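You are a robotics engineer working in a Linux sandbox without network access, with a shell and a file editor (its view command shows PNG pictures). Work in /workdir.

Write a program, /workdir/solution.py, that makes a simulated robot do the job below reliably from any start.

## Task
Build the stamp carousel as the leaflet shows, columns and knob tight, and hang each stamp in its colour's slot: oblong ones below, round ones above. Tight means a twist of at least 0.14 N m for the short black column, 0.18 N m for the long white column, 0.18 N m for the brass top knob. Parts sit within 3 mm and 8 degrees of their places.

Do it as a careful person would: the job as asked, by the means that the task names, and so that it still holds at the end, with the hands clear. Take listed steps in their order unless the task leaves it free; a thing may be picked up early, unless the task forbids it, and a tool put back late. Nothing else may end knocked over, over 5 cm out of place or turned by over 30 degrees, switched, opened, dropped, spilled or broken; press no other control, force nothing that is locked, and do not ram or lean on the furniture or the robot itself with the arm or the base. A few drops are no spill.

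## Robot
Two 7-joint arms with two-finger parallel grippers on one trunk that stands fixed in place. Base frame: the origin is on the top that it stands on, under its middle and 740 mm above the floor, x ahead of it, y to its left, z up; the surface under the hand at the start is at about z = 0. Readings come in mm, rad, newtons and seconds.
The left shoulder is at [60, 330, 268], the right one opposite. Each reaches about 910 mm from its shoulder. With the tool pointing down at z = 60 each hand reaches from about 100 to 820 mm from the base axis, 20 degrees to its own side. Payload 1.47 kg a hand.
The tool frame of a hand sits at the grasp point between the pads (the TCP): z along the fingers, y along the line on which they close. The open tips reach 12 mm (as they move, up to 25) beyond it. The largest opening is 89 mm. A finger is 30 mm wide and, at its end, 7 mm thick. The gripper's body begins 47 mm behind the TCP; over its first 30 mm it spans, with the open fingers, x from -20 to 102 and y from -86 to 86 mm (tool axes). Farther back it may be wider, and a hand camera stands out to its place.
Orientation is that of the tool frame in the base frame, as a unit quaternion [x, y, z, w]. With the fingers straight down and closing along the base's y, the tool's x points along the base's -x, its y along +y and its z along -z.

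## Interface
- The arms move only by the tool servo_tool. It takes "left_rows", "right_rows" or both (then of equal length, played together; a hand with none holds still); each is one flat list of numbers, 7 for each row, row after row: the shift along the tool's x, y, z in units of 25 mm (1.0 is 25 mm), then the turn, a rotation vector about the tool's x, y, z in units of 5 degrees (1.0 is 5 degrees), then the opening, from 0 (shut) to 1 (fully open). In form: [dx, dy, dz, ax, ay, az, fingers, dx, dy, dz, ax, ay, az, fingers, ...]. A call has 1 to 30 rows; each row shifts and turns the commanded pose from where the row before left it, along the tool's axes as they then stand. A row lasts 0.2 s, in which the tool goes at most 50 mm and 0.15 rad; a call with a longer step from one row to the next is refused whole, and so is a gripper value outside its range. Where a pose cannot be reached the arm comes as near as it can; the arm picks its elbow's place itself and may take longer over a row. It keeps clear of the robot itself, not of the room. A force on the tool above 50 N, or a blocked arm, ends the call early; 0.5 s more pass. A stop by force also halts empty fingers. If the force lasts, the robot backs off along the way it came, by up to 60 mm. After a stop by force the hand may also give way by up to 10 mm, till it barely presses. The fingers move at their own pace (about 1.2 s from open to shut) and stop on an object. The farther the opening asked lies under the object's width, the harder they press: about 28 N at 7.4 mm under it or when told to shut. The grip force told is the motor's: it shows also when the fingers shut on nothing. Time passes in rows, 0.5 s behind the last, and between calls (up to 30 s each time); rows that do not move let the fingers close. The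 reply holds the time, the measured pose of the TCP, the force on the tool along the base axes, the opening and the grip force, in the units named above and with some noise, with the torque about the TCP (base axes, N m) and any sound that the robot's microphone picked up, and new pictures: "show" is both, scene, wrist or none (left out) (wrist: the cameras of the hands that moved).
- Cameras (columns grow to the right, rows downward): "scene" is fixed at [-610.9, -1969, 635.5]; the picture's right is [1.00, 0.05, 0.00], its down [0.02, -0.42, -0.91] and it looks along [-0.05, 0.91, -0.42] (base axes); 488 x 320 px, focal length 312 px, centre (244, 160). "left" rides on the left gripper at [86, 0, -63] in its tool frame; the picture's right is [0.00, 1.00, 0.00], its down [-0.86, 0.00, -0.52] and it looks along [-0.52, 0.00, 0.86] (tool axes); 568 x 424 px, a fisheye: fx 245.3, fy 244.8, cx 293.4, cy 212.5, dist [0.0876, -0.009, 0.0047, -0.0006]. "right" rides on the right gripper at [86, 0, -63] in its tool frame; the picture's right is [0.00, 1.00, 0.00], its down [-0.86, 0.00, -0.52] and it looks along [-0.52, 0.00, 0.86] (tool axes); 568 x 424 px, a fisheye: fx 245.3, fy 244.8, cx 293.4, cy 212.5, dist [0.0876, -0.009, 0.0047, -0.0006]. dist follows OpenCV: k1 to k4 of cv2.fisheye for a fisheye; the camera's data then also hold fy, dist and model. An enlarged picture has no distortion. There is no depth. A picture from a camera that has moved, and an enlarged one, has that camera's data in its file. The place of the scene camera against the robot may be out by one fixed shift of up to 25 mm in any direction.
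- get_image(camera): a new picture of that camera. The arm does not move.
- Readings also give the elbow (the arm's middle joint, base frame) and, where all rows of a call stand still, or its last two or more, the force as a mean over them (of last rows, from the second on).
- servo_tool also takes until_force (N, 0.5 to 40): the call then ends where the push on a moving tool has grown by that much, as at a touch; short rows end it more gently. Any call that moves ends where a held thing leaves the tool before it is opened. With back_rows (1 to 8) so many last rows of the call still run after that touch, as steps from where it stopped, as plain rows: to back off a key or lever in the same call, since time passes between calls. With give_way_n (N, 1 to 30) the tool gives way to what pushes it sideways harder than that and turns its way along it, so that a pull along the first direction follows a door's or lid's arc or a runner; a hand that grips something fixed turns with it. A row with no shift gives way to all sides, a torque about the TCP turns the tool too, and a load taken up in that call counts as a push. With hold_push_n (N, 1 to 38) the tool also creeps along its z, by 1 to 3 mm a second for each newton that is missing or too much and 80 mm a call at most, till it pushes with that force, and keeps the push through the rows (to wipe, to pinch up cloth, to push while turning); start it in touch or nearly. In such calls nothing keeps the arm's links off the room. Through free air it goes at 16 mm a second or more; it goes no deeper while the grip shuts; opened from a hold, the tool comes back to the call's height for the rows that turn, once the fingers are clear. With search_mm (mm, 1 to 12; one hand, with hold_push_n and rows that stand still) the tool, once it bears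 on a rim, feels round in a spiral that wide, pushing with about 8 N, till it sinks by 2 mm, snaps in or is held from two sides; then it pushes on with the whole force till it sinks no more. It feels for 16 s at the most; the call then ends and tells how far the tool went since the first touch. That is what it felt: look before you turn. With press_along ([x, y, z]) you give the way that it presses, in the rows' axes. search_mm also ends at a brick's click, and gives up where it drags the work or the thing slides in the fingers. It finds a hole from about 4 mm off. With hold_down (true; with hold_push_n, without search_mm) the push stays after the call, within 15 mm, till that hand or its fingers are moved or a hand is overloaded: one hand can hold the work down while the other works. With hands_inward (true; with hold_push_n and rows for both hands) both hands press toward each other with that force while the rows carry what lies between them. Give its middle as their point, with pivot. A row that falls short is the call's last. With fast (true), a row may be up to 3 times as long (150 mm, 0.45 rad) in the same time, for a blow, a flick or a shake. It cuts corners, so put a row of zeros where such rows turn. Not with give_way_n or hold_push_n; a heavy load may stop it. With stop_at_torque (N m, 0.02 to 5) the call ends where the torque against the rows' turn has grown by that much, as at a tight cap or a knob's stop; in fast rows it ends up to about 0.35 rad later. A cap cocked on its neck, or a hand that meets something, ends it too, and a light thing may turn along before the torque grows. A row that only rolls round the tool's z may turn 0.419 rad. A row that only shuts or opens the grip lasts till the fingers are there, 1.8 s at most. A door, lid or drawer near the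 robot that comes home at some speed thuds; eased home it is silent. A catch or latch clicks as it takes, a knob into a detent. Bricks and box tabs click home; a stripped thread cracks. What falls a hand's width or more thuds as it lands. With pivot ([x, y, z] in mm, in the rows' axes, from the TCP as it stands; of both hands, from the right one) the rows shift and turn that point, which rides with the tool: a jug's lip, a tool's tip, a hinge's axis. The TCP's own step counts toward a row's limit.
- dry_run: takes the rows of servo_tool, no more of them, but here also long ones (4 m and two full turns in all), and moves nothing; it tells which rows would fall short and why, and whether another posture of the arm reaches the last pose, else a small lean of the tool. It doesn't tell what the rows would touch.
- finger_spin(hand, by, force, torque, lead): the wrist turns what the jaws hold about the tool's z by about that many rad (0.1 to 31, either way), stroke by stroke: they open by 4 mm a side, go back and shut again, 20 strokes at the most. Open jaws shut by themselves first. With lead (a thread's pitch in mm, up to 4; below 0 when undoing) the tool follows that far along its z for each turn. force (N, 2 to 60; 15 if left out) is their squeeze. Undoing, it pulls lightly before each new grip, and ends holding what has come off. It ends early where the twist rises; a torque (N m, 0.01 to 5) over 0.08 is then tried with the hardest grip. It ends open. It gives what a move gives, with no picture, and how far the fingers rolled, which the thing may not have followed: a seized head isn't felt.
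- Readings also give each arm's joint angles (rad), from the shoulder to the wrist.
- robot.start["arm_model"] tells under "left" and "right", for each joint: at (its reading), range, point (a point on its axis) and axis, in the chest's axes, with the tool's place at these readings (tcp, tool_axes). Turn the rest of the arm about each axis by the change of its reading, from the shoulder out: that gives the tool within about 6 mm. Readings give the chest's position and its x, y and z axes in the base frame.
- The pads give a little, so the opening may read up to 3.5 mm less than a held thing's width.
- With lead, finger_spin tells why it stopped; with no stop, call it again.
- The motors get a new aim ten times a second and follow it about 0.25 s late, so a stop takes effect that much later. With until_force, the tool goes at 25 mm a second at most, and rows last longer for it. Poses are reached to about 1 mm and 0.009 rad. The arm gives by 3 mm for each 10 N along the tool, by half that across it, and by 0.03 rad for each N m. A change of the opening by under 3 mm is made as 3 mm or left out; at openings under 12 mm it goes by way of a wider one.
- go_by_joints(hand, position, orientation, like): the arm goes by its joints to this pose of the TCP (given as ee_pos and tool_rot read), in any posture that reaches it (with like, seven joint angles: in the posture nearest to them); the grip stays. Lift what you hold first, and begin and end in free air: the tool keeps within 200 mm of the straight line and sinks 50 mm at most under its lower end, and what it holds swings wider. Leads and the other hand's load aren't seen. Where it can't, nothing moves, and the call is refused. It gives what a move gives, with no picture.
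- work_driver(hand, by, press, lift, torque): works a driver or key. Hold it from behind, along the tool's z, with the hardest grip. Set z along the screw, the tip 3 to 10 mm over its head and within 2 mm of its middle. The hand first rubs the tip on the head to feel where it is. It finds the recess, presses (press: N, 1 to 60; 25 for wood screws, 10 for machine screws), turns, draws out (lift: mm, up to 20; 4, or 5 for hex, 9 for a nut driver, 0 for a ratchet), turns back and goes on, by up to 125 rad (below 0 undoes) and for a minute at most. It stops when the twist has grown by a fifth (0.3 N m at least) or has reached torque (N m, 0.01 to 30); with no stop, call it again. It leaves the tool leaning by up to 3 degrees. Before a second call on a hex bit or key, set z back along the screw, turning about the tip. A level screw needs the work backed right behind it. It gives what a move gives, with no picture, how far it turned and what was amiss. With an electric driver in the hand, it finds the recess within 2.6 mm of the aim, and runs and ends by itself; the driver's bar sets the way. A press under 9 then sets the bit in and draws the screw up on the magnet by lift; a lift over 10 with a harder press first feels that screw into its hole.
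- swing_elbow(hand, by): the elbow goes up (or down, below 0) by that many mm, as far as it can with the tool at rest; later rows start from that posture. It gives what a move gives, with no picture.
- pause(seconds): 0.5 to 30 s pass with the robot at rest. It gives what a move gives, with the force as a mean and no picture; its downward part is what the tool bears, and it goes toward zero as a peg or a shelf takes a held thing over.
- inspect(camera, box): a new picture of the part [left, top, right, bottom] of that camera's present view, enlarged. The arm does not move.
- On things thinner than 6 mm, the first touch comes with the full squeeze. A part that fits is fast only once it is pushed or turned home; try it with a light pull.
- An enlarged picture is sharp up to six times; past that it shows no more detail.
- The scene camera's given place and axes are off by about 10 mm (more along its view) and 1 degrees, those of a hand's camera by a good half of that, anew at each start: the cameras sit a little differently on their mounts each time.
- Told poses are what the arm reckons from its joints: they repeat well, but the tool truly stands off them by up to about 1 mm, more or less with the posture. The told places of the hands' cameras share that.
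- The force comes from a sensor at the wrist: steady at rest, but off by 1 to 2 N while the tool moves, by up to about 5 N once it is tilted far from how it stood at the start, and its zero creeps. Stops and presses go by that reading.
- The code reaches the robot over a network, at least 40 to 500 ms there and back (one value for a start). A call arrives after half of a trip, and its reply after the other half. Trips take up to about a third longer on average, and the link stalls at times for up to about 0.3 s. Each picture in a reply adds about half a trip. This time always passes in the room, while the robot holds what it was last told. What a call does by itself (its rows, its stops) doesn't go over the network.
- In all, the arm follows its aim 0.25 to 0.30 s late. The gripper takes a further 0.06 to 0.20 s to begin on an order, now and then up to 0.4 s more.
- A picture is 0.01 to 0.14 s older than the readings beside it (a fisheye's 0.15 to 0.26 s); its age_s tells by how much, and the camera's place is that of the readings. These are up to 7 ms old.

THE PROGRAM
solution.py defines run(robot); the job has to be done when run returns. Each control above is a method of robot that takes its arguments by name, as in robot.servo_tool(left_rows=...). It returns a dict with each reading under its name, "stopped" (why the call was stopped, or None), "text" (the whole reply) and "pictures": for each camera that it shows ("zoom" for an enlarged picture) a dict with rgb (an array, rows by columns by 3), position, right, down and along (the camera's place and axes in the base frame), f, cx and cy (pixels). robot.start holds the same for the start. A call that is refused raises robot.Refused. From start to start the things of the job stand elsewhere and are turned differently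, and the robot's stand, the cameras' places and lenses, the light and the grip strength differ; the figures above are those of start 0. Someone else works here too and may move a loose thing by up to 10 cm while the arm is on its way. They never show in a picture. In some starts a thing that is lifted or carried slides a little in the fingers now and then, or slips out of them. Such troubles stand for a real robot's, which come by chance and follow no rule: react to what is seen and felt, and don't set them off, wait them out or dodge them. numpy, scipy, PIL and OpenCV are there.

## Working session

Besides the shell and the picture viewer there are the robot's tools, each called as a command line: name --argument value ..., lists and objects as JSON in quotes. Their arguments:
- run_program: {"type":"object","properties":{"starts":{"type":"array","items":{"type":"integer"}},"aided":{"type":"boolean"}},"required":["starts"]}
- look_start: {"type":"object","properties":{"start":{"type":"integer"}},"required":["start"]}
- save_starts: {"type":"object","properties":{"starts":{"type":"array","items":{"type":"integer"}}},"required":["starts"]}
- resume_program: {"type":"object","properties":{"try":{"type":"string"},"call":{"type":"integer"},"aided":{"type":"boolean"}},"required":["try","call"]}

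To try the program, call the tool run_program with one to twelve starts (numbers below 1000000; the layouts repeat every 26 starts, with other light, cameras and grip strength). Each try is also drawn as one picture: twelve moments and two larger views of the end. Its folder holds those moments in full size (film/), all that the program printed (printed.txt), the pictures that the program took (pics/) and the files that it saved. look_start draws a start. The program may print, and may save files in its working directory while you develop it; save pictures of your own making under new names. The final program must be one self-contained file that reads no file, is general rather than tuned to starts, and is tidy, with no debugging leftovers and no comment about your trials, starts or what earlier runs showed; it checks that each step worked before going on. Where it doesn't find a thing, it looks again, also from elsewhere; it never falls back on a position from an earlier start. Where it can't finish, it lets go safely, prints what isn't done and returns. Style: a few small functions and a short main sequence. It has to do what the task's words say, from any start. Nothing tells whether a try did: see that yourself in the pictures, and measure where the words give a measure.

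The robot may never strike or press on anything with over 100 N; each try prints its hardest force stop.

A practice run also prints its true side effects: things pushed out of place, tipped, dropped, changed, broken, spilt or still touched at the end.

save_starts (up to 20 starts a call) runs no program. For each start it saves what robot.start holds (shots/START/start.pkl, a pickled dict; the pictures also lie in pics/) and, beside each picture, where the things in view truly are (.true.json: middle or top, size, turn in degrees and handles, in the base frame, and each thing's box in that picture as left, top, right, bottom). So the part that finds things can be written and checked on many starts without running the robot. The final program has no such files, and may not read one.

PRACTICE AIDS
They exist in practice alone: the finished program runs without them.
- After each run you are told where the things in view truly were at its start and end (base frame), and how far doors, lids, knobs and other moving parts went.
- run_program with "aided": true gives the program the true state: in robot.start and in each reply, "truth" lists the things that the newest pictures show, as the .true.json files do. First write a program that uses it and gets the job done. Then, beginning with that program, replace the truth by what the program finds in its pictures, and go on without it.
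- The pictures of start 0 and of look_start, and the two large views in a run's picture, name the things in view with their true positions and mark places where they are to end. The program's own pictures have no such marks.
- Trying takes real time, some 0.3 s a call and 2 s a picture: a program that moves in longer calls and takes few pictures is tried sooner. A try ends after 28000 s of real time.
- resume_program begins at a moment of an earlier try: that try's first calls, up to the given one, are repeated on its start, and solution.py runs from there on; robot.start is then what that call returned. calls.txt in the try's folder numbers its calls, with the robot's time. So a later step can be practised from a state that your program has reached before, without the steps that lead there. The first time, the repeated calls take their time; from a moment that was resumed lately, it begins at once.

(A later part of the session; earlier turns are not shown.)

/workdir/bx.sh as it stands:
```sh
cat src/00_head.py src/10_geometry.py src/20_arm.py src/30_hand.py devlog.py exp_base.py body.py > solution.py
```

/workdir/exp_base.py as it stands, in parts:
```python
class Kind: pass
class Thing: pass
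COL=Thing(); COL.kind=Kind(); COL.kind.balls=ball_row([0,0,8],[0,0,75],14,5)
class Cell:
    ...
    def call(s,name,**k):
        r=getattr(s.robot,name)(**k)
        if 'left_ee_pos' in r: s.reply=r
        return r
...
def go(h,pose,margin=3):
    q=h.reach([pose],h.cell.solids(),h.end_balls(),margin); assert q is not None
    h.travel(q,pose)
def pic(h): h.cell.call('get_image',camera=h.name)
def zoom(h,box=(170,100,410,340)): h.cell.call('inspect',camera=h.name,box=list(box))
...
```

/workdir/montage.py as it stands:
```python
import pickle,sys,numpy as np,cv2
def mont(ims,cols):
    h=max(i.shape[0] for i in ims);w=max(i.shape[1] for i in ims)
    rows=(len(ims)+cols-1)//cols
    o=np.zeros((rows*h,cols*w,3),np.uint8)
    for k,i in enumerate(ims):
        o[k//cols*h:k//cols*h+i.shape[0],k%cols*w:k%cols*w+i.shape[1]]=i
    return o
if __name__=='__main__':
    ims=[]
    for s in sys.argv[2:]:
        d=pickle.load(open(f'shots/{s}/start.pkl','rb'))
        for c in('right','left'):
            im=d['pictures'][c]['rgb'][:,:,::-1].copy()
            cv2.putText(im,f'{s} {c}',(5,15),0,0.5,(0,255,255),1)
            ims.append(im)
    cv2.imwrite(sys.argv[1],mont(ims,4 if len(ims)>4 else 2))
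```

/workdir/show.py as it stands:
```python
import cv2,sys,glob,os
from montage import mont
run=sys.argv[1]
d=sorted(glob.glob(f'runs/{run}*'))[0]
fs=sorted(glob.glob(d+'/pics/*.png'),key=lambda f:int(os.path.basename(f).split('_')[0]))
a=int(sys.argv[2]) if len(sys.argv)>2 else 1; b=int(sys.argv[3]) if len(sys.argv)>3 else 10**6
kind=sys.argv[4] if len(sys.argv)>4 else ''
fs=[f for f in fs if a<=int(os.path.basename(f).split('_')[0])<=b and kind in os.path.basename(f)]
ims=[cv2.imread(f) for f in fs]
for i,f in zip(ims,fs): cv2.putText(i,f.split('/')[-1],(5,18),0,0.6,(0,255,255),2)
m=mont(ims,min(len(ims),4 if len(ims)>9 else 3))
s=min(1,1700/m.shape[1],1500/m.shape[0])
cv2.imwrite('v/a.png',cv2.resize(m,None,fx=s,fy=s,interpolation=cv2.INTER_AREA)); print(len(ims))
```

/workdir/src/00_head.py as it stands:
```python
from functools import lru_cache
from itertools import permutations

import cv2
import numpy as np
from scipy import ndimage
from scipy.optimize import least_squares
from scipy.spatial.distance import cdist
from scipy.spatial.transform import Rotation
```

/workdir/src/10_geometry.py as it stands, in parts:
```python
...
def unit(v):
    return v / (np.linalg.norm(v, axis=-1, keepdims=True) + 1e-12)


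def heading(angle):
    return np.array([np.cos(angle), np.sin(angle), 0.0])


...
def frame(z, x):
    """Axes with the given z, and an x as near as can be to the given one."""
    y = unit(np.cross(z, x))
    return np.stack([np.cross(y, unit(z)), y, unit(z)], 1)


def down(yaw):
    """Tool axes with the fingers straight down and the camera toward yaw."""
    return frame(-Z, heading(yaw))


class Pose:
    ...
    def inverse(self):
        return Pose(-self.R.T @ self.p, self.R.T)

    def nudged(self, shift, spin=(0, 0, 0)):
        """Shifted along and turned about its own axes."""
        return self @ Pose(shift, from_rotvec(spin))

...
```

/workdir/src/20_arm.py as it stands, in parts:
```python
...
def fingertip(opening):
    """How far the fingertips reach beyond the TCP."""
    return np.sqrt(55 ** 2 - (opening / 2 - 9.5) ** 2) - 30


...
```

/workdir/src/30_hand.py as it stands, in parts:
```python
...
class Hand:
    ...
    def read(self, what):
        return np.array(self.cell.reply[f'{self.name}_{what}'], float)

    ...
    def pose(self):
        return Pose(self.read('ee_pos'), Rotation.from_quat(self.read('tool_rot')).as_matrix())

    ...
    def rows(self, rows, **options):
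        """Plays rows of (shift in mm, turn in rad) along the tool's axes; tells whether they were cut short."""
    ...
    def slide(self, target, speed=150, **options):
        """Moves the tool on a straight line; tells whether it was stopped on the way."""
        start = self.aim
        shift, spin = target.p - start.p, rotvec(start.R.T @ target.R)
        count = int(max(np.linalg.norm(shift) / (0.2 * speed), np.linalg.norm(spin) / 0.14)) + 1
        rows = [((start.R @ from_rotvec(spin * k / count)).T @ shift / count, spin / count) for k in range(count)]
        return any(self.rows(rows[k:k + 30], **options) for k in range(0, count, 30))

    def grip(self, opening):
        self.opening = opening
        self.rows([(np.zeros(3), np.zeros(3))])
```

View /workdir/v/a.png

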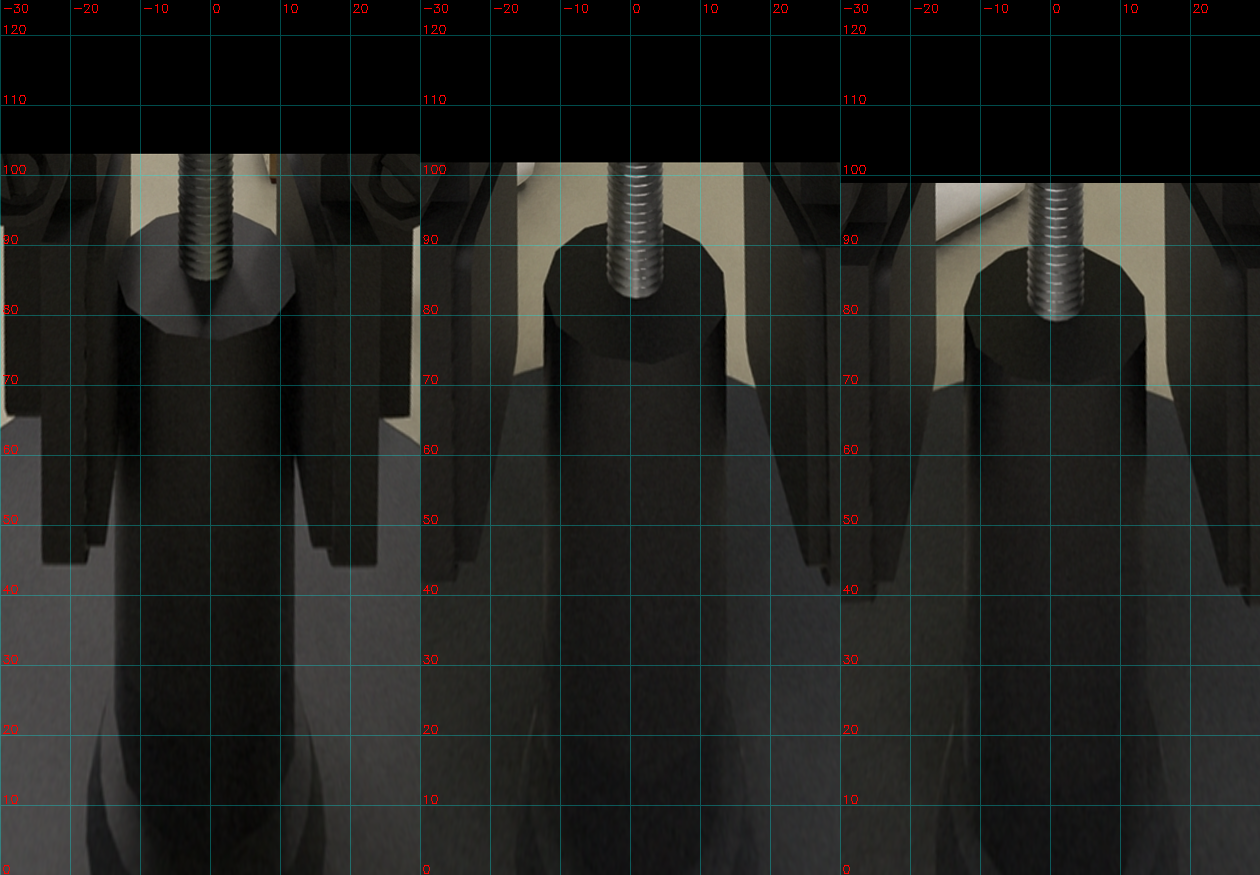

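```bash
cd /workdir && tail -1 runs/009_start1/calls.txt; cat > body.py <<'E'
def body(c,L,R):
    for k in range(3):
        r=c.call('finger_spin',hand='right',by=12,force=15,torque=0.07,lead=1.25)
        pic(R); zoom(R)
        if r['stopped'] or r['fingers rolled']<11: break
    r=c.call('finger_spin',hand='right',by=3,force=15,torque=0.25,lead=1.25)
    pic(R); zoom(R)
    R.aim=R.pose
    R.grip(0)
    z=np.zeros(3)
    R.rows([(z,-.05*Z)]*2)
    for k in range(8):
        R.rows([(z,.04*Z)]+[(z,z)]*2)
    pic(R); zoom(R)
E
sh bx.sh
```

```text
59 151.3 s inspect
```

resume_program --try "009_start1" --call 59

```text
start 1: the program ran to its end; ended at 202 s after 18 calls; force stops 0; side effects: car low is still touched; picture: runs/010_start1/film.png
truly, at the start (base frame, mm): large slotted disc middle [295.0, 473.0, 8.0], turned -118.0 degrees; red oblong stamp middle [123.0, -36.0, 33.0], turned -24.0 degrees; orange oblong stamp middle [442.0, 75.0, 33.0], turned 100.0 degrees; yellow oblong stamp middle [260.0, -85.0, 33.0], turned -120.0 degrees; green oblong stamp middle [491.0, -315.0, 33.0], turned 133.0 degrees; teal oblong stamp middle [370.0, -65.0, 33.0], turned -118.0 degrees; blue oblong stamp middle [447.0, -44.0, 33.0], turned 38.0 degrees; purple oblong stamp middle [143.0, -253.0, 33.0], turned -85.0 degrees; black oblong stamp middle [280.0, -206.0, 33.0], turned 23.0 degrees; small slotted disc middle [613.0, 575.0, 8.0], turned -93.0 degrees; red round stamp middle [310.0, -11.0, 33.0], turned 13.0 degrees; white round stamp middle [464.0, 11.0, 33.0], turned 73.0 degrees; green round stamp middle [149.0, -193.0, 33.0], turned -128.0 degrees; yellow round stamp middle [341.0, -339.0, 33.0], turned 155.0 degrees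; blue round stamp middle [208.0, 232.0, 33.0], turned -107.0 degrees; black round stamp middle [260.0, -360.0, 33.0], turned 3.0 degrees
truly, at the end (base frame, mm): large slotted disc middle [295.0, 473.0, 8.0], turned -118.0 degrees; red oblong stamp middle [123.0, -36.0, 33.0], turned -24.0 degrees; orange oblong stamp middle [442.0, 75.0, 33.0], turned 100.0 degrees; yellow oblong stamp middle [260.0, -85.0, 33.0], turned -120.0 degrees; green oblong stamp middle [491.0, -315.0, 33.0], turned 133.0 degrees; teal oblong stamp middle [370.0, -65.0, 33.0], turned -118.0 degrees; blue oblong stamp middle [447.0, -44.0, 33.0], turned 38.0 degrees; purple oblong stamp middle [143.0, -253.0, 33.0], turned -85.0 degrees; black oblong stamp middle [280.0, -206.0, 33.0], turned 23.0 degrees; small slotted disc middle [613.0, 575.0, 8.0], turned -93.0 degrees; red round stamp middle [310.0, -11.0, 33.0], turned 13.0 degrees; white round stamp middle [464.0, 11.0, 33.0], turned 73.0 degrees; green round stamp middle [149.0, -193.0, 33.0], turned -128.0 degrees; yellow round stamp middle [341.0, -339.0, 33.0], turned 155.0 degrees; blue round stamp middle [208.0, 232.0, 33.0], turned -107.0 degrees; black round stamp middle [260.0, -360.0, 33.0], turned 3.0 degrees
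```

```bash
cd /workdir && cut -c1-450 runs/010_start1/log.txt; python3 show.py 010 0 999 zoom
```

```text
1 176.7 finger_spin R {by: 12,force: 15,torque: 0.07,lead: 1.25} p[318.6,112.3,86.9] F[0.1,-0.1,0.1] T[0.01,0.02,0.01] w38.7 g0.0 j[1.28,0.34,-0.26,2.06,0.14,0.76,1.66] fingers rolled: 2.321 strokes: 3 stopped: the twist at the wrist rose to the torque asked for
2  get_image R  pic1
3  inspect R {box: [170,100,410,340]} pic2 2.06 times; it has an f, cx and cy of its own
4 189.8 finger_spin R {by: 3,force: 15,torque: 0.25,lead: 1.25} p[318.4,112.2,86.8] F[-0.2,0.3,-0.2] T[-0.05,-0.03,0.01] w38.7 g0.1 j[1.31,0.34,-0.29,2.06,0.16,0.76,1.96] fingers rolled: 0.175 strokes: 2 stopped: the twist at the wrist rose to the torque asked for
5  get_image R  pic3
6  inspect R {box: [170,100,410,340]} pic4 2.06 times; it has an f, cx and cy of its own
7 191.4 servo_tool R {n: 1,d: [0.0,0.0,0.0],o: 0} p[318.7,112.3,86.8] F[1.0,1.0,0.0] T[-0.04,-0.03,0.01] w26.1 g28.1
8 192.4 servo_tool R {n: 2,d: [0.0,0.0,0.0],o: 0,w: [0.0,0.0,-6.0]} p[318.7,112.3,86.9] F[0.1,0.5,0.3] T[-0.03,0.0,-0.21] w26.1 g27.9
9 193.7 servo_tool R {n: 3,d: [0.0,0.0,0.0],o: 0,w: [0.0,0.0,2.0]} p[318.7,112.3,86.9] F[0.2,0.3,0.2] T[-0.05,-0.01,0.24] w26.1 g26.9
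10 194.9 servo_tool R {n: 3,d: [0.0,0.0,0.0],o: 0,w: [0.0,0.0,2.0]} p[318.7,112.3,86.8] F[0.1,0.1,0.1] T[-0.02,-0.02,0.25] w26.1 g28.0
11 196.1 servo_tool R {n: 3,d: [0.0,0.0,0.0],o: 0,w: [0.0,0.0,2.0]} p[318.7,112.3,86.8] F[0.3,0.2,0.1] T[-0.04,-0.02,0.25] w26.1 g28.2
12 197.3 servo_tool R {n: 3,d: [0.0,0.0,0.0],o: 0,w: [0.0,0.0,2.0]} p[318.7,112.3,86.8] F[0.6,0.0,0.0] T[-0.02,0.02,0.25] w26.1 g28.1
13 198.5 servo_tool R {n: 3,d: [0.0,0.0,0.0],o: 0,w: [0.0,0.0,2.0]} p[318.5,112.6,86.6] F[0.3,0.5,0.0] T[0.0,-0.01,0.29] w26.1 g27.5
14 199.8 servo_tool R {n: 3,d: [0.0,0.0,0.0],o: 0,w: [0.0,0.0,2.0]} p[318.5,112.6,86.6] F[0.5,0.2,0.4] T[-0.03,0.03,0.34] w25.5 g28.2
15 201.0 servo_tool R {n: 3,d: [0.0,0.0,0.0],o: 0,w: [0.0,0.0,2.0]} p[318.5,112.9,86.6] F[0.1,0.7,0.1] T[0.04,-0.12,0.31] w25.5 g28.1
16 202.2 servo_tool R {n: 3,d: [0.0,0.0,0.0],o: 0,w: [0.0,0.0,2.0]} p[318.5,113.0,86.6] F[0.4,0.4,0.1] T[0.01,0.01,0.42] w25.5 g27.5
17  get_image R  pic5
18  inspect R {box: [170,100,410,340]} pic6 2.06 times; it has an f, cx and cy of its own
# real time 37
4
```

View /workdir/v/a.png

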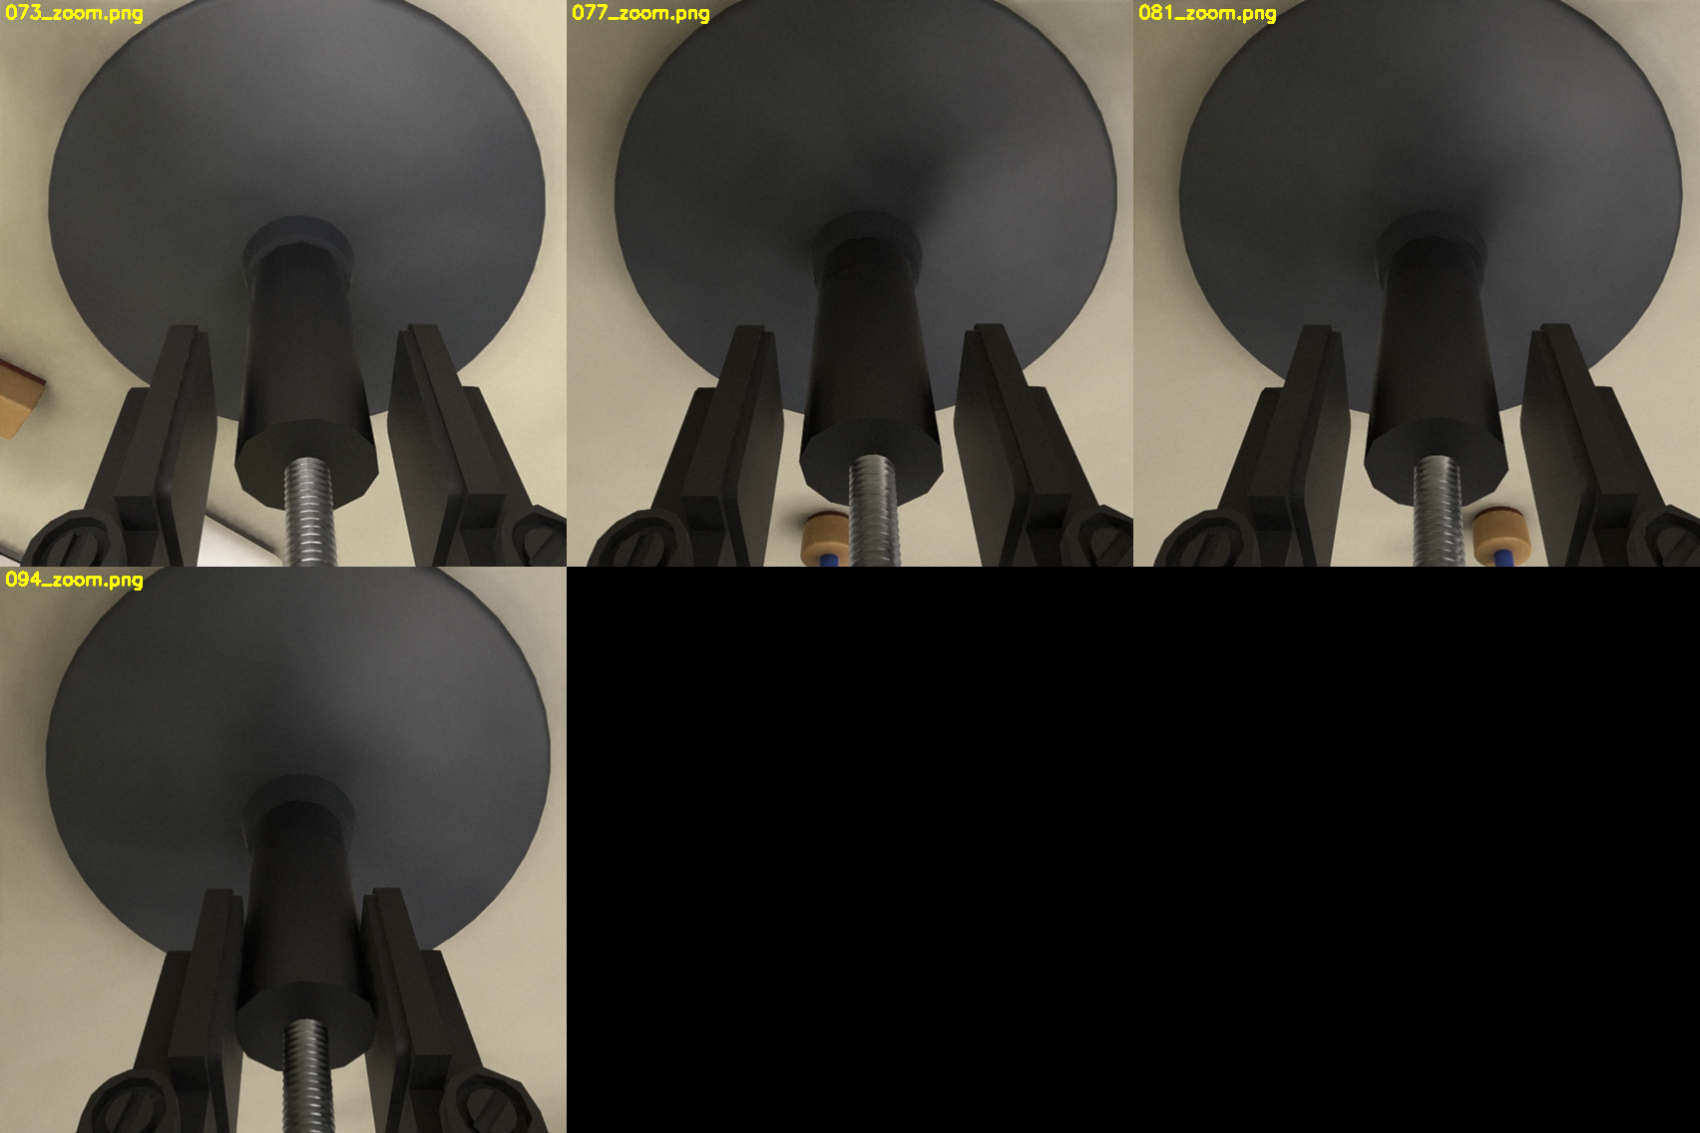

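```bash
cd /workdir && cat > body.py <<'E'
def body(c,L,R):
    R.grip(0)
    z=np.zeros(3)
    def step(a,n):
        out=[]
        for k in range(n):
            R.rows([(z,a*Z)]+[(z,z)]*2)
            out.append((round(np.degrees(R.pose.yaw),1),float(R.read('ft_torque')[2])))
        print(out)
    step(.03,14); zoom(R); step(-.03,30); zoom(R); step(.04,60); zoom(R)
E
sh bx.sh
```

```text
(no output)
```

resume_program --try "010_start1" --call 65

```text
start 1: the program ran to its end; ended at 319 s after 108 calls; force stops 0; side effects: car low is still touched; picture: runs/011_start1/film.png
truly, at the start (base frame, mm): large slotted disc middle [295.0, 473.0, 8.0], turned -118.0 degrees; red oblong stamp middle [123.0, -36.0, 33.0], turned -24.0 degrees; orange oblong stamp middle [442.0, 75.0, 33.0], turned 100.0 degrees; yellow oblong stamp middle [260.0, -85.0, 33.0], turned -120.0 degrees; green oblong stamp middle [491.0, -315.0, 33.0], turned 133.0 degrees; teal oblong stamp middle [370.0, -65.0, 33.0], turned -118.0 degrees; blue oblong stamp middle [447.0, -44.0, 33.0], turned 38.0 degrees; purple oblong stamp middle [143.0, -253.0, 33.0], turned -85.0 degrees; black oblong stamp middle [280.0, -206.0, 33.0], turned 23.0 degrees; small slotted disc middle [613.0, 575.0, 8.0], turned -93.0 degrees; red round stamp middle [310.0, -11.0, 33.0], turned 13.0 degrees; white round stamp middle [464.0, 11.0, 33.0], turned 73.0 degrees; green round stamp middle [149.0, -193.0, 33.0], turned -128.0 degrees; yellow round stamp middle [341.0, -339.0, 33.0], turned 155.0 degrees; blue round stamp middle [208.0, 232.0, 33.0], turned -107.0 degrees; black round stamp middle [260.0, -360.0, 33.0], turned 3.0 degrees
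truly, at the end (base frame, mm): large slotted disc middle [295.0, 473.0, 8.0], turned -118.0 degrees; red oblong stamp middle [123.0, -36.0, 33.0], turned -24.0 degrees; orange oblong stamp middle [442.0, 75.0, 33.0], turned 100.0 degrees; yellow oblong stamp middle [260.0, -85.0, 33.0], turned -120.0 degrees; green oblong stamp middle [491.0, -315.0, 33.0], turned 133.0 degrees; teal oblong stamp middle [370.0, -65.0, 33.0], turned -118.0 degrees; blue oblong stamp middle [447.0, -44.0, 33.0], turned 38.0 degrees; black oblong stamp middle [280.0, -206.0, 33.0], turned 23.0 degrees; small slotted disc middle [613.0, 575.0, 8.0], turned -93.0 degrees; red round stamp middle [310.0, -11.0, 33.0], turned 13.0 degrees; white round stamp middle [464.0, 11.0, 33.0], turned 73.0 degrees; yellow round stamp middle [341.0, -339.0, 33.0], turned 155.0 degrees; blue round stamp middle [208.0, 232.0, 33.0], turned -107.0 degrees; black round stamp middle [260.0, -360.0, 33.0], turned 3.0 degrees; short black column middle [319.0, 112.0, 67.0], turned -96.0 degrees; long white column middle [451.0, 213.0, 13.0], turned 92.0 degrees
83.2), 0.27)]
[(np.float64(-82.0), -0.2), (np.float64(-80.6), -0.2), (np.float64(-79.0), -0.19), (np.float64(-77.1), -0.2), (np.float64(-75.5), -0.2), (np.float64(-73.5), -0.19), (np.float64(-71.6), -0.17), (np.float64(-70.1), -0.17), (np.float64(-68.2), -0.13), (np.float64(-66.7), -0.13), (np.float64(-64.9), -0.1), (np.float64(-63.3), -0.09), (np.float64(-61.3), -0.07), (np.float64(-59.6), -0.06), (np.float64(-57.9), -0.05), (np.float64(-56.2), -0.04), (np.float64(-54.4), -0.01), (np.float64(-52.8), -0.02), (np.float64(-50.8), -0.02), (np.float64(-49.3), -0.02), (np.float64(-47.6), -0.02), (np.float64(-45.8), -0.01), (np.float64(-44.1), -0.02), (np.float64(-42.1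), -0.01), (np.float64(-40.3), -0.02), (np.float64(-39.0), -0.01), (np.float64(-37.3), -0.01), (np.float64(-35.7), -0.01), (np.float64(-33.6), -0.02), (np.float64(-32.0), -0.01)]
[(np.float64(-34.1), 0.03), (np.float64(-36.3), 0.02), (np.float64(-38.5), 0.02), (np.float64(-40.9), 0.0), (np.float64(-43.4), 0.02), (np.float64(-45.6), 0.02), (np.float64(-47.8), 0.03), (np.float64(-50.2), 0.02), (np.float64(-52.3), 0.01), (np.float64(-54.6), 0.01), (np.float64(-57.1), 0.05), (np.float64(-59.1), 0.06), (np.float64(-61.6), 0.09), (np.float64(-63.6), 0.09), (np.float64(-66.1), 0.12), (np.float64(-68.2), 0.15), (np.float64(-70.3), 0.17), (np.float64(-72.8), 0.18), (np.float64(-75.0), 0.19), (np.float64(-77.4), 0.22), (np.float64(-79.5), 0.24), (np.float64(-81.6), 0.23), (np.float64(-84.3), 0.25), (np.float64(-86.2), 0.37), (np.float64(-88.5), 0.41), (np.float64(-90.6), 0.43), (np.float64(-93.3), 0.36), (np.float64(-95.4), 0.36), (np.float64(-97.9), 0.33), (np.float64(-100.0), 0.31), (np.float64(-102.3), 0.3), (np.float64(-104.7), 0.33), (np.float64(-106.6), 0.41), (np.float64(-109.1), 0.46), (np.float64(-111.4), 0.35), (np.float64(-113.9), 0.31), (np.float64(-116.1), 0.33), (np.float64(-118.3), 0.29), (np.float64(-120.8), 0.31), (np.float64(-122.6), 0.36), (np.float64(-125.2), 0.43), (np.float64(-127.1), 0.46), (np.float64(-129.8), 0.35), (np.float64(-132.0), 0.33), (np.float64(-134.4), 0.28), (np.float64(-136.8), 0.21), (np.float64(-139.0), 0.27), (np.float64(-141.4), 0.33), (np.float64(-143.4), 0.36), (np.float64(-145.4), 0.46), (np.float64(-148.3), 0.23), (np.float64(-150.5), 0.31), (np.float64(-152.9), 0.27), (np.float64(-155.3), 0.23), (np.float64(-157.6), 0.29), (np.float64(-157.7), 0.25), (np.float64(-157.7), 0.21), (np.float64(-157.7), 0.15), (np.float64(-157.9), 0.09),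 (np.float64(-157.9), 0.07)]
```

```bash
cd /workdir && head -1 runs/011_start1/printed.txt | sed 's/np.float64//g'; sed -n 1,4p runs/011_start1/log.txt | cut -c1-200; grep -c . runs/011_start1/log.txt; grep -o 'w2[0-9]\.[0-9]' runs/011_start1/log.txt | tr '\n' ' '; grep -i -E 'sound|crack|click' runs/011_start1/log.txt | head; tail -5 runs/011_start1/log.txt | cut -c1-300; python3 show.py 011
```

```text
[((-60.7), 0.25), ((-62.4), 0.21), ((-63.8), 0.33), ((-65.7), 0.3), ((-67.4), 0.35), ((-69.1), 0.38), ((-70.7), 0.38), ((-72.6), 0.42), ((-74.1), 0.45), ((-76.0), 0.38), ((-77.9), 0.36), ((-79.3), 0.32), ((-81.0), 0.35), ((-83.2), 0.27)]
1 191.4 servo_tool R {n: 1,d: [0.0,0.0,0.0],o: 0} p[318.7,112.3,86.8] F[1.0,1.0,0.0] T[-0.04,-0.03,0.01] w26.1 g27.6
2 192.6 servo_tool R {n: 3,d: [0.0,0.0,0.0],o: 0,w: [0.0,0.0,2.0]} p[318.7,112.3,86.8] F[1.0,0.5,0.2] T[-0.06,0.03,0.25] w26.1 g28.6
3 193.8 servo_tool R {n: 3,d: [0.0,0.0,0.0],o: 0,w: [0.0,0.0,2.0]} p[318.7,112.3,86.8] F[0.5,0.3,0.5] T[-0.05,0.01,0.21] w26.1 g27.7
4 195.1 servo_tool R {n: 3,d: [0.0,0.0,0.0],o: 0,w: [0.0,0.0,2.0]} p[318.6,112.6,86.8] F[0.3,0.2,0.0] T[0.0,-0.01,0.33] w26.1 g28.2
109
w26.1 w26.1 w26.1 w26.1 w26.1 w25.5 w25.5 w25.5 w25.5 w26.1 w26.1 w26.1 w26.1 w26.1 w26.1 w26.1 w26.1 w26.1 w26.1 w26.1 w26.1 w26.1 w26.1 w26.1 w26.1 w26.1 w26.1 w26.1 w26.1 w26.1 w26.1 w26.1 w26.1 w26.1 w26.1 w26.1 w26.1 w26.1 w26.1 w26.1 w26.1 w26.1 w26.1 w26.1 w26.1 w26.1 w26.1 w26.1 w26.1 w26.1 w26.1 w26.1 w26.1 w26.1 w26.1 w26.1 w26.1 w26.1 w25.5 w25.5 w25.5 w25.5 w25.5 w25.5 w25.5 w25.5 w25.5 w25.5 w25.5 w25.5 w25.5 w26.1 w26.1 w26.1 w26.1 w25.5 w25.5 w25.5 w26.1 w26.1 w26.1 w26.1 w26.1 w25.5 w25.5 w25.5 w26.1 w26.1 w26.1 w26.1 w26.1 w25.5 w25.5 w25.5 w26.1 w26.1 w26.1 w26.1 w26.1 w25.5 w25.5 w25.5 w25.5 w25.5 w25.5 105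 316.3 servo_tool R {n: 3,d: [0.0,0.0,0.0],o: 0,w: [0.0,0.0,2.0]} p[318.3,111.9,86.6] F[0.4,-3.3,-0.3] T[-0.09,-0.03,0.15] w25.5 g27.9
106 317.5 servo_tool R {n: 3,d: [0.0,0.0,0.0],o: 0,w: [0.0,0.0,2.0]} p[318.3,111.9,86.6] F[0.4,-3.3,-0.2] T[-0.09,-0.03,0.09] w25.5 g27.6
107 318.7 servo_tool R {n: 3,d: [0.0,0.0,0.0],o: 0,w: [0.0,0.0,2.0]} p[318.3,111.9,86.6] F[0.3,-3.3,-0.4] T[-0.1,-0.03,0.07] w25.5 g27.4
108  inspect R {box: [170,100,410,340]} pic3 2.06 times; it has an f, cx and cy of its own
# real time 113
4
```

View /workdir/v/a.png

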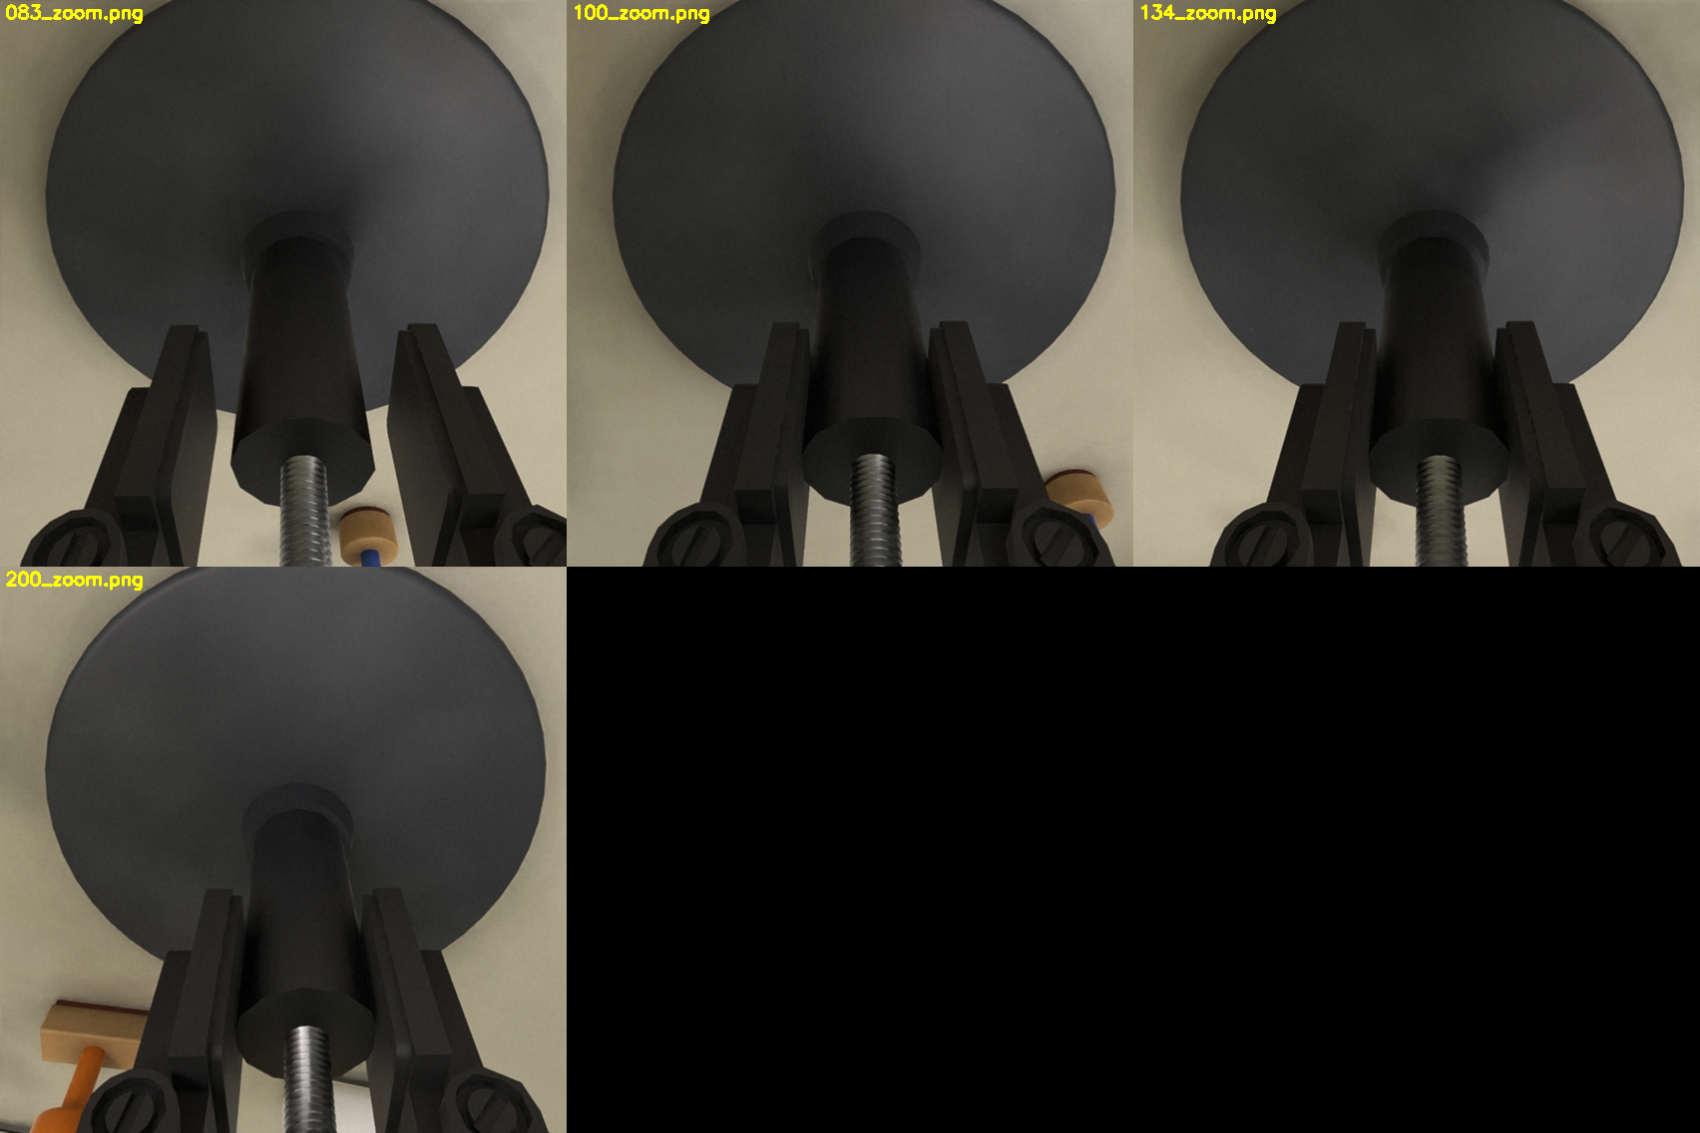

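```bash
cd /workdir && cat > body.py <<'E'
DISC=Thing(); DISC.kind=Kind(); DISC.kind.balls=np.array([[80*np.cos(a),80*np.sin(a),4,10] for a in np.arange(12)*np.pi/6])
def body(c,L,R):
    z=np.zeros(3)
    R.slide(R.aim+100*Z); c.top=110
    go(R,Pose([330,-300,380],down(0)))
    g=Pose([295,473,5.5+fingertip(30)],down(np.radians(20)))
    go(L,g+100*Z); pic(L); L.slide(g+30*Z); pic(L); L.slide(g,until_force=8); pic(L); L.grip(0); pic(L)
    L.slide(g+140*Z); c.call('pause',seconds=.5); pic(L)
    L.load=DISC; L.hold=L.pose.inverse()@Pose([295,473,140])
    P=Pose([319.5,111.5,5.5+fingertip(30)],down(np.radians(-40)))
    go(L,P+135*Z); pic(L); zoom(L)
    L.slide(P+110*Z); pic(L); zoom(L)
    L.slide(P+75*Z,speed=15,until_force=4); pic(L)
    L.rows([(z,z)]*3,hold_push_n=10,search_mm=4); pic(L); zoom(L)
E
sh bx.sh
```

```text
(no output)
```

resume_program --try "010_start1" --call 65

```text
start 1: the program ran to its end; ended at 212 s after 24 calls; force stops 0; side effects: car big is still touched; picture: runs/012_start1/film.png
truly, at the start (base frame, mm): large slotted disc middle [295.0, 473.0, 8.0], turned -118.0 degrees; red oblong stamp middle [123.0, -36.0, 33.0], turned -24.0 degrees; orange oblong stamp middle [442.0, 75.0, 33.0], turned 100.0 degrees; yellow oblong stamp middle [260.0, -85.0, 33.0], turned -120.0 degrees; green oblong stamp middle [491.0, -315.0, 33.0], turned 133.0 degrees; teal oblong stamp middle [370.0, -65.0, 33.0], turned -118.0 degrees; blue oblong stamp middle [447.0, -44.0, 33.0], turned 38.0 degrees; purple oblong stamp middle [143.0, -253.0, 33.0], turned -85.0 degrees; black oblong stamp middle [280.0, -206.0, 33.0], turned 23.0 degrees; small slotted disc middle [613.0, 575.0, 8.0], turned -93.0 degrees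; red round stamp middle [310.0, -11.0, 33.0], turned 13.0 degrees; white round stamp middle [464.0, 11.0, 33.0], turned 73.0 degrees; green round stamp middle [149.0, -193.0, 33.0], turned -128.0 degrees; yellow round stamp middle [341.0, -339.0, 33.0], turned 155.0 degrees; blue round stamp middle [208.0, 232.0, 33.0], turned -107.0 degrees; black round stamp middle [260.0, -360.0, 33.0], turned 3.0 degrees
truly, at the end (base frame, mm): large slotted disc middle [319.0, 112.0, 94.0], turned -175.0 degrees; red oblong stamp middle [123.0, -36.0, 33.0], turned -24.0 degrees; orange oblong stamp middle [442.0, 75.0, 33.0], turned 100.0 degrees; yellow oblong stamp middle [260.0, -85.0, 33.0], turned -120.0 degrees; green oblong stamp middle [491.0, -315.0, 33.0], turned 133.0 degrees; teal oblong stamp middle [370.0, -65.0, 33.0], turned -118.0 degrees; blue oblong stamp middle [447.0, -44.0, 33.0], turned 38.0 degrees; purple oblong stamp middle [143.0, -253.0, 33.0], turned -85.0 degrees; black oblong stamp middle [280.0, -206.0, 33.0], turned 23.0 degrees; small slotted disc middle [613.0, 575.0, 8.0], turned -93.0 degrees; red round stamp middle [310.0, -11.0, 33.0], turned 13.0 degrees; white round stamp middle [464.0, 11.0, 33.0], turned 73.0 degrees; green round stamp middle [149.0, -193.0, 33.0], turned -128.0 degrees; yellow round stamp middle [341.0, -339.0, 33.0], turned 155.0 degrees; blue round stamp middle [208.0, 232.0, 33.0], turned -107.0 degrees; black round stamp middle [260.0, -360.0, 33.0], turned 3.0 degrees
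```

```bash
cd /workdir && cut -c1-350 runs/012_start1/log.txt | grep -v -E 'get_image|inspect'; python3 show.py 012
```

```text
1 191.4 servo_tool R {n: 4,d: [-1.6,-0.0,-100.0],o: 39} p[318.2,112.8,187.3] F[-0.1,0.2,0.1] T[-0.04,-0.02,0.0] w38.7 g0.1
2 194.4 go_by_joints R {position: [330.0,-300.0,380.0]} p[329.4,-300.8,379.9] F[0.1,0.0,0.2] T[-0.01,0.02,0.01] w38.7 g0.1 dq0.01 j[0.11,-0.68,-0.0,2.19,0.0,1.62,0.11]
3 196.1 go_by_joints L {position: [295.0,473.0,130.2]} p[295.0,472.4,130.1] F[0.0,-0.1,-0.1] T[0.01,-0.01,0.0] w49.5 g0.1 dq0.02 j[-0.53,-0.55,-0.02,2.84,-0.01,0.85,-0.19]
5 197.4 servo_tool L {n: 3,d: [0.0,0.0,70.0],o: 50} p[295.0,473.0,60.2] F[-0.3,-0.2,0.5] T[0.04,-0.05,0.0] w49.5 g0.0
7 199.3 servo_tool L {until_force: 8,n: 2,d: [0.0,0.0,30.0],o: 50} p[294.8,473.2,30.5] F[-0.2,-0.1,0.0] T[0.02,-0.03,0.0] w49.5 g0.0
9 200.8 servo_tool L {n: 1,d: [0.0,0.0,0.0],o: 0} p[294.6,473.2,30.5] F[-0.5,0.4,-0.1] T[0.08,0.02,-0.02] w31.2 g27.7
11 202.6 servo_tool L {n: 5,d: [0.0,0.0,-140.0],o: 0} p[294.6,472.5,170.0] F[-0.2,0.1,-2.6] T[-0.01,-0.03,0.0] w31.2 g28.5
12 203.6 pause  {seconds: 0.5} p[294.7,472.8,170.4] F[0.0,0.1,-2.8] T[-0.01,-0.01,-0.01] w31.2 g28.0 p[329.7,-300.4,380.0] F[0.1,0.0,-0.1] T[-0.01,0.02,0.01] w38.7 g0.0
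14 206.1 go_by_joints L {position: [319.5,111.5,165.2]} p[319.3,111.5,165.3] F[0.1,-0.1,-2.5] T[0.03,0.02,0.0] w31.2 g27.9 dq0.01 j[0.7,-0.36,0.0,2.59,0.0,0.92,-0.0]
17 207.1 servo_tool L {n: 1,d: [0.0,0.0,25.0],o: 0} p[319.4,111.9,139.9] F[-0.7,0.4,-0.7] T[0.04,0.01,0.01] w30.9 g27.9
20 208.3 servo_tool L {until_force: 4,n: 12,d: [0.0,0.0,35.0],o: 0} p[319.3,112.0,139.9] F[-0.3,-0.1,-2.4] T[0.03,-0.05,0.0] w30.9 g28.2 stopped in row 3 (left hand): the force on the tool changed by as much as was asked; the commanded pose now lies on the row's line, as far along as the tool got
22 212.0 servo_tool L {hold_push_n: 10,search_mm: 4,n: 3,d: [0.0,0.0,0.0],o: 0} p[318.1,112.6,116.0] F[-0.3,-0.1,-2.4] T[0.02,-0.03,0.01] w30.9 g27.7 the left tool went since the first touch: [-1.4, 1.0, -23.7] stopped in row 3 (left hand): it sank and bears again, or is held from two sides; the commanded pose is now the measured one
# real time 23
13
```

View /workdir/v/a.png

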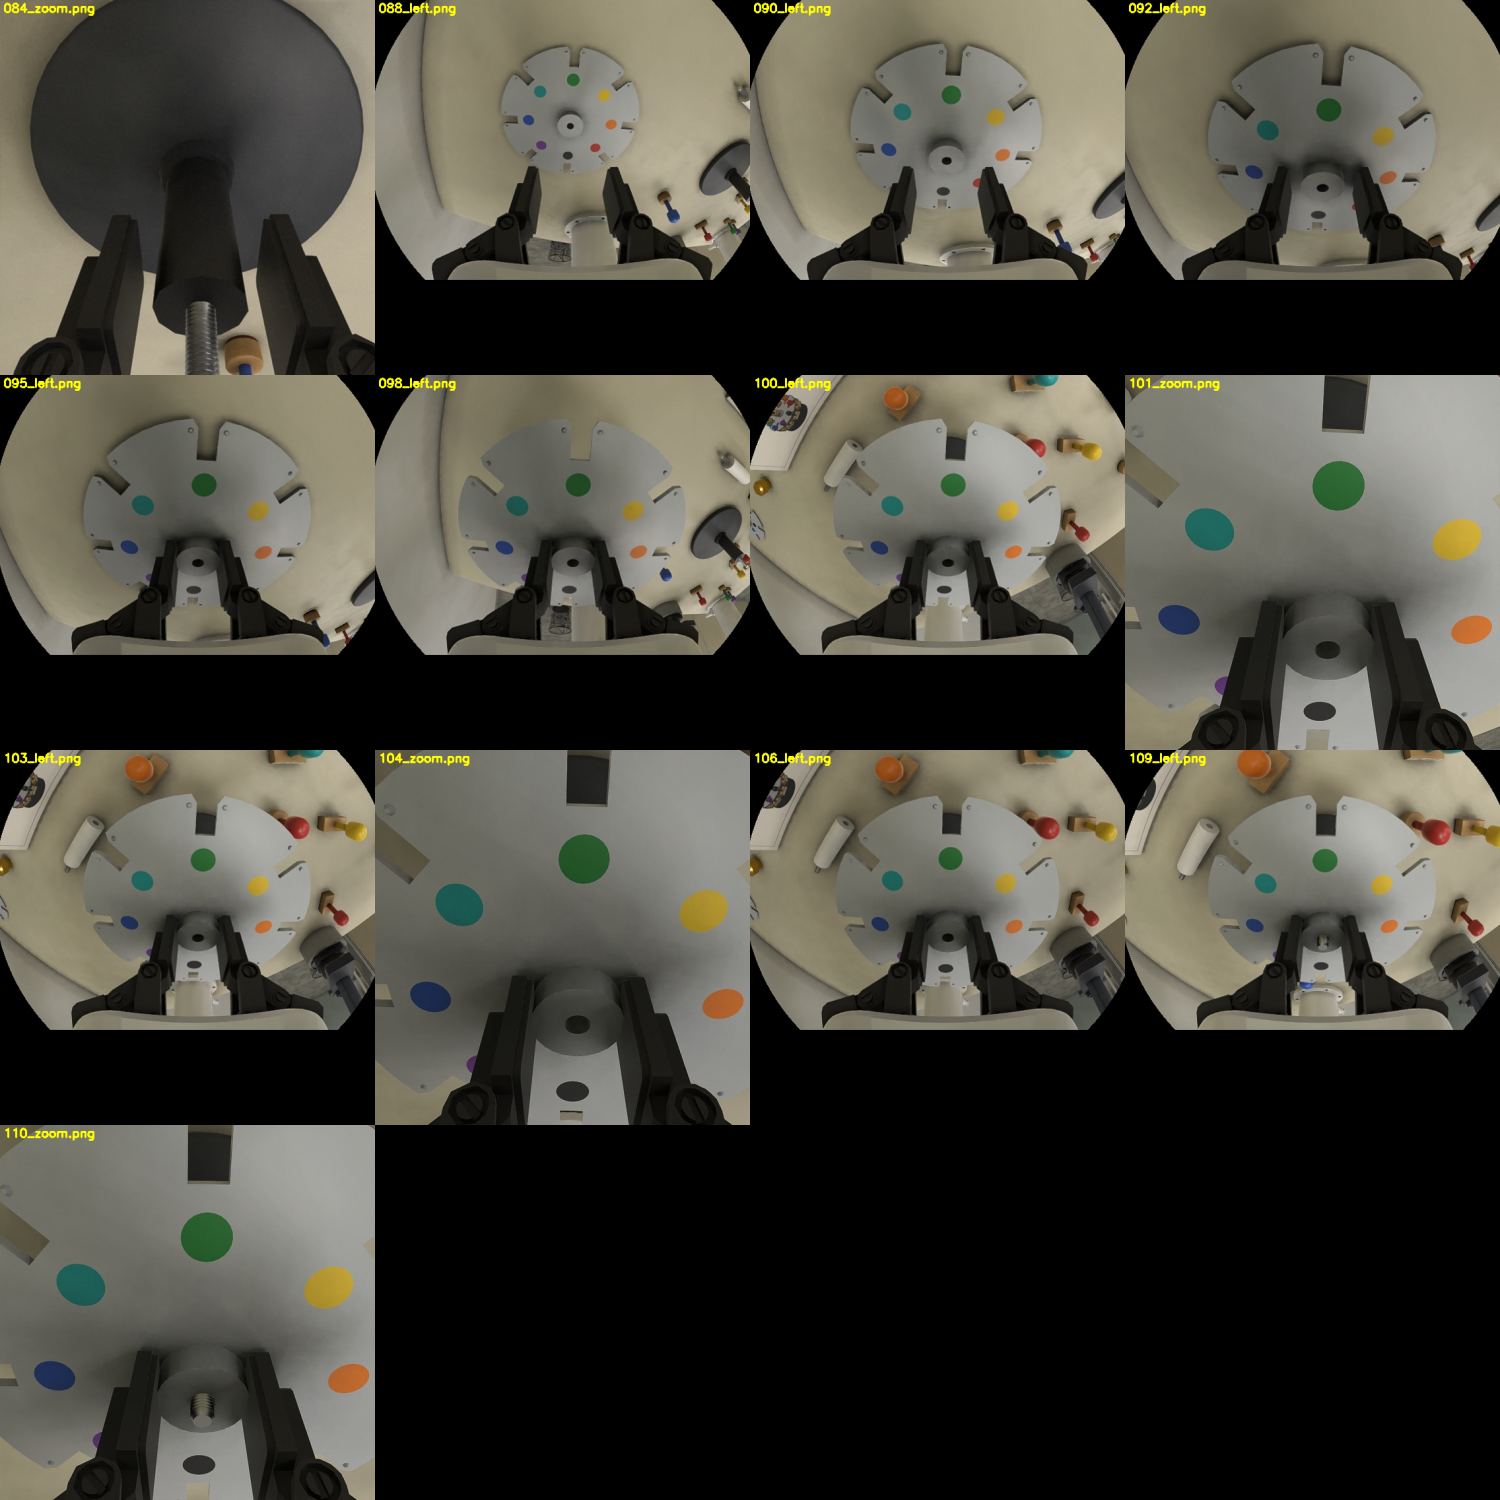

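```bash
cd /workdir && tail -1 runs/012_start1/calls.txt; cat > body.py <<'E'
def body(c,L,R):
    z=np.zeros(3)
    L.grip(50); L.slide(L.aim+80*Z); pic(L); c.top=110
    L.grip(45)
    d=heading(np.radians(91)); O=np.array([451.5,163,13])
    g=Pose(O*[1,1,0]+13*d+(1.5+fingertip(24))*Z,down(np.radians(-89)))
    go(L,g+130*Z); pic(L)
    L.slide(g+32*Z); pic(L)
    L.slide(g,until_force=8); pic(L); L.grip(0); pic(L)
    if L.width<20: return
    L.load=COL; L.hold=L.pose.inverse()@Pose(O,frame(d,Z))
    L.slide(g+130*Z); pic(L)
    zb=unit(np.array([0,1.,-1])); za=unit(np.array([0,-1.,-1]))
    A=Pose([330,0,300],frame(za,zb)); go(L,A); pic(L)
    col=L.pose@L.hold
    R.grip(45)
    Bp=Pose(col@[0,0,76-24+fingertip(24)],frame(zb,X))
    go(R,Bp.nudged([0,0,-70])); pic(R); zoom(R)
    R.slide(Bp,until_force=8); pic(R)
    R.grip(0); L.grip(50); L.load=None
    L.slide(L.aim.nudged([0,0,-60])); pic(R); zoom(R); pic(L)
    R.load=COL; R.hold=R.pose.inverse()@col
    go(L,Pose([330,380,380],down(0)))
    P=Pose([319,112,77],down(1.05))
    go(R,P+150*Z); pic(R); zoom(R)
    R.slide(P+118*Z); pic(R)
    R.slide(P+100*Z,speed=10,until_force=4)
    R.rows([(z,z)]*3,hold_push_n=10,search_mm=4); pic(R)
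    for k in range(4):
        r=c.call('finger_spin',hand='right',by=20,force=15,torque=0.28,lead=1.25)
        if r['stopped']: break
    R.aim=R.pose; pic(R); zoom(R)
    R.grip(0)
    for k in range(3): R.rows([(z,.03*Z)]+[(z,z)]*2)
    R.grip(45); R.load=None; R.slide(R.pose+70*Z); pic(R)
E
sh bx.sh
```

```text
89 212.1 s inspect
```

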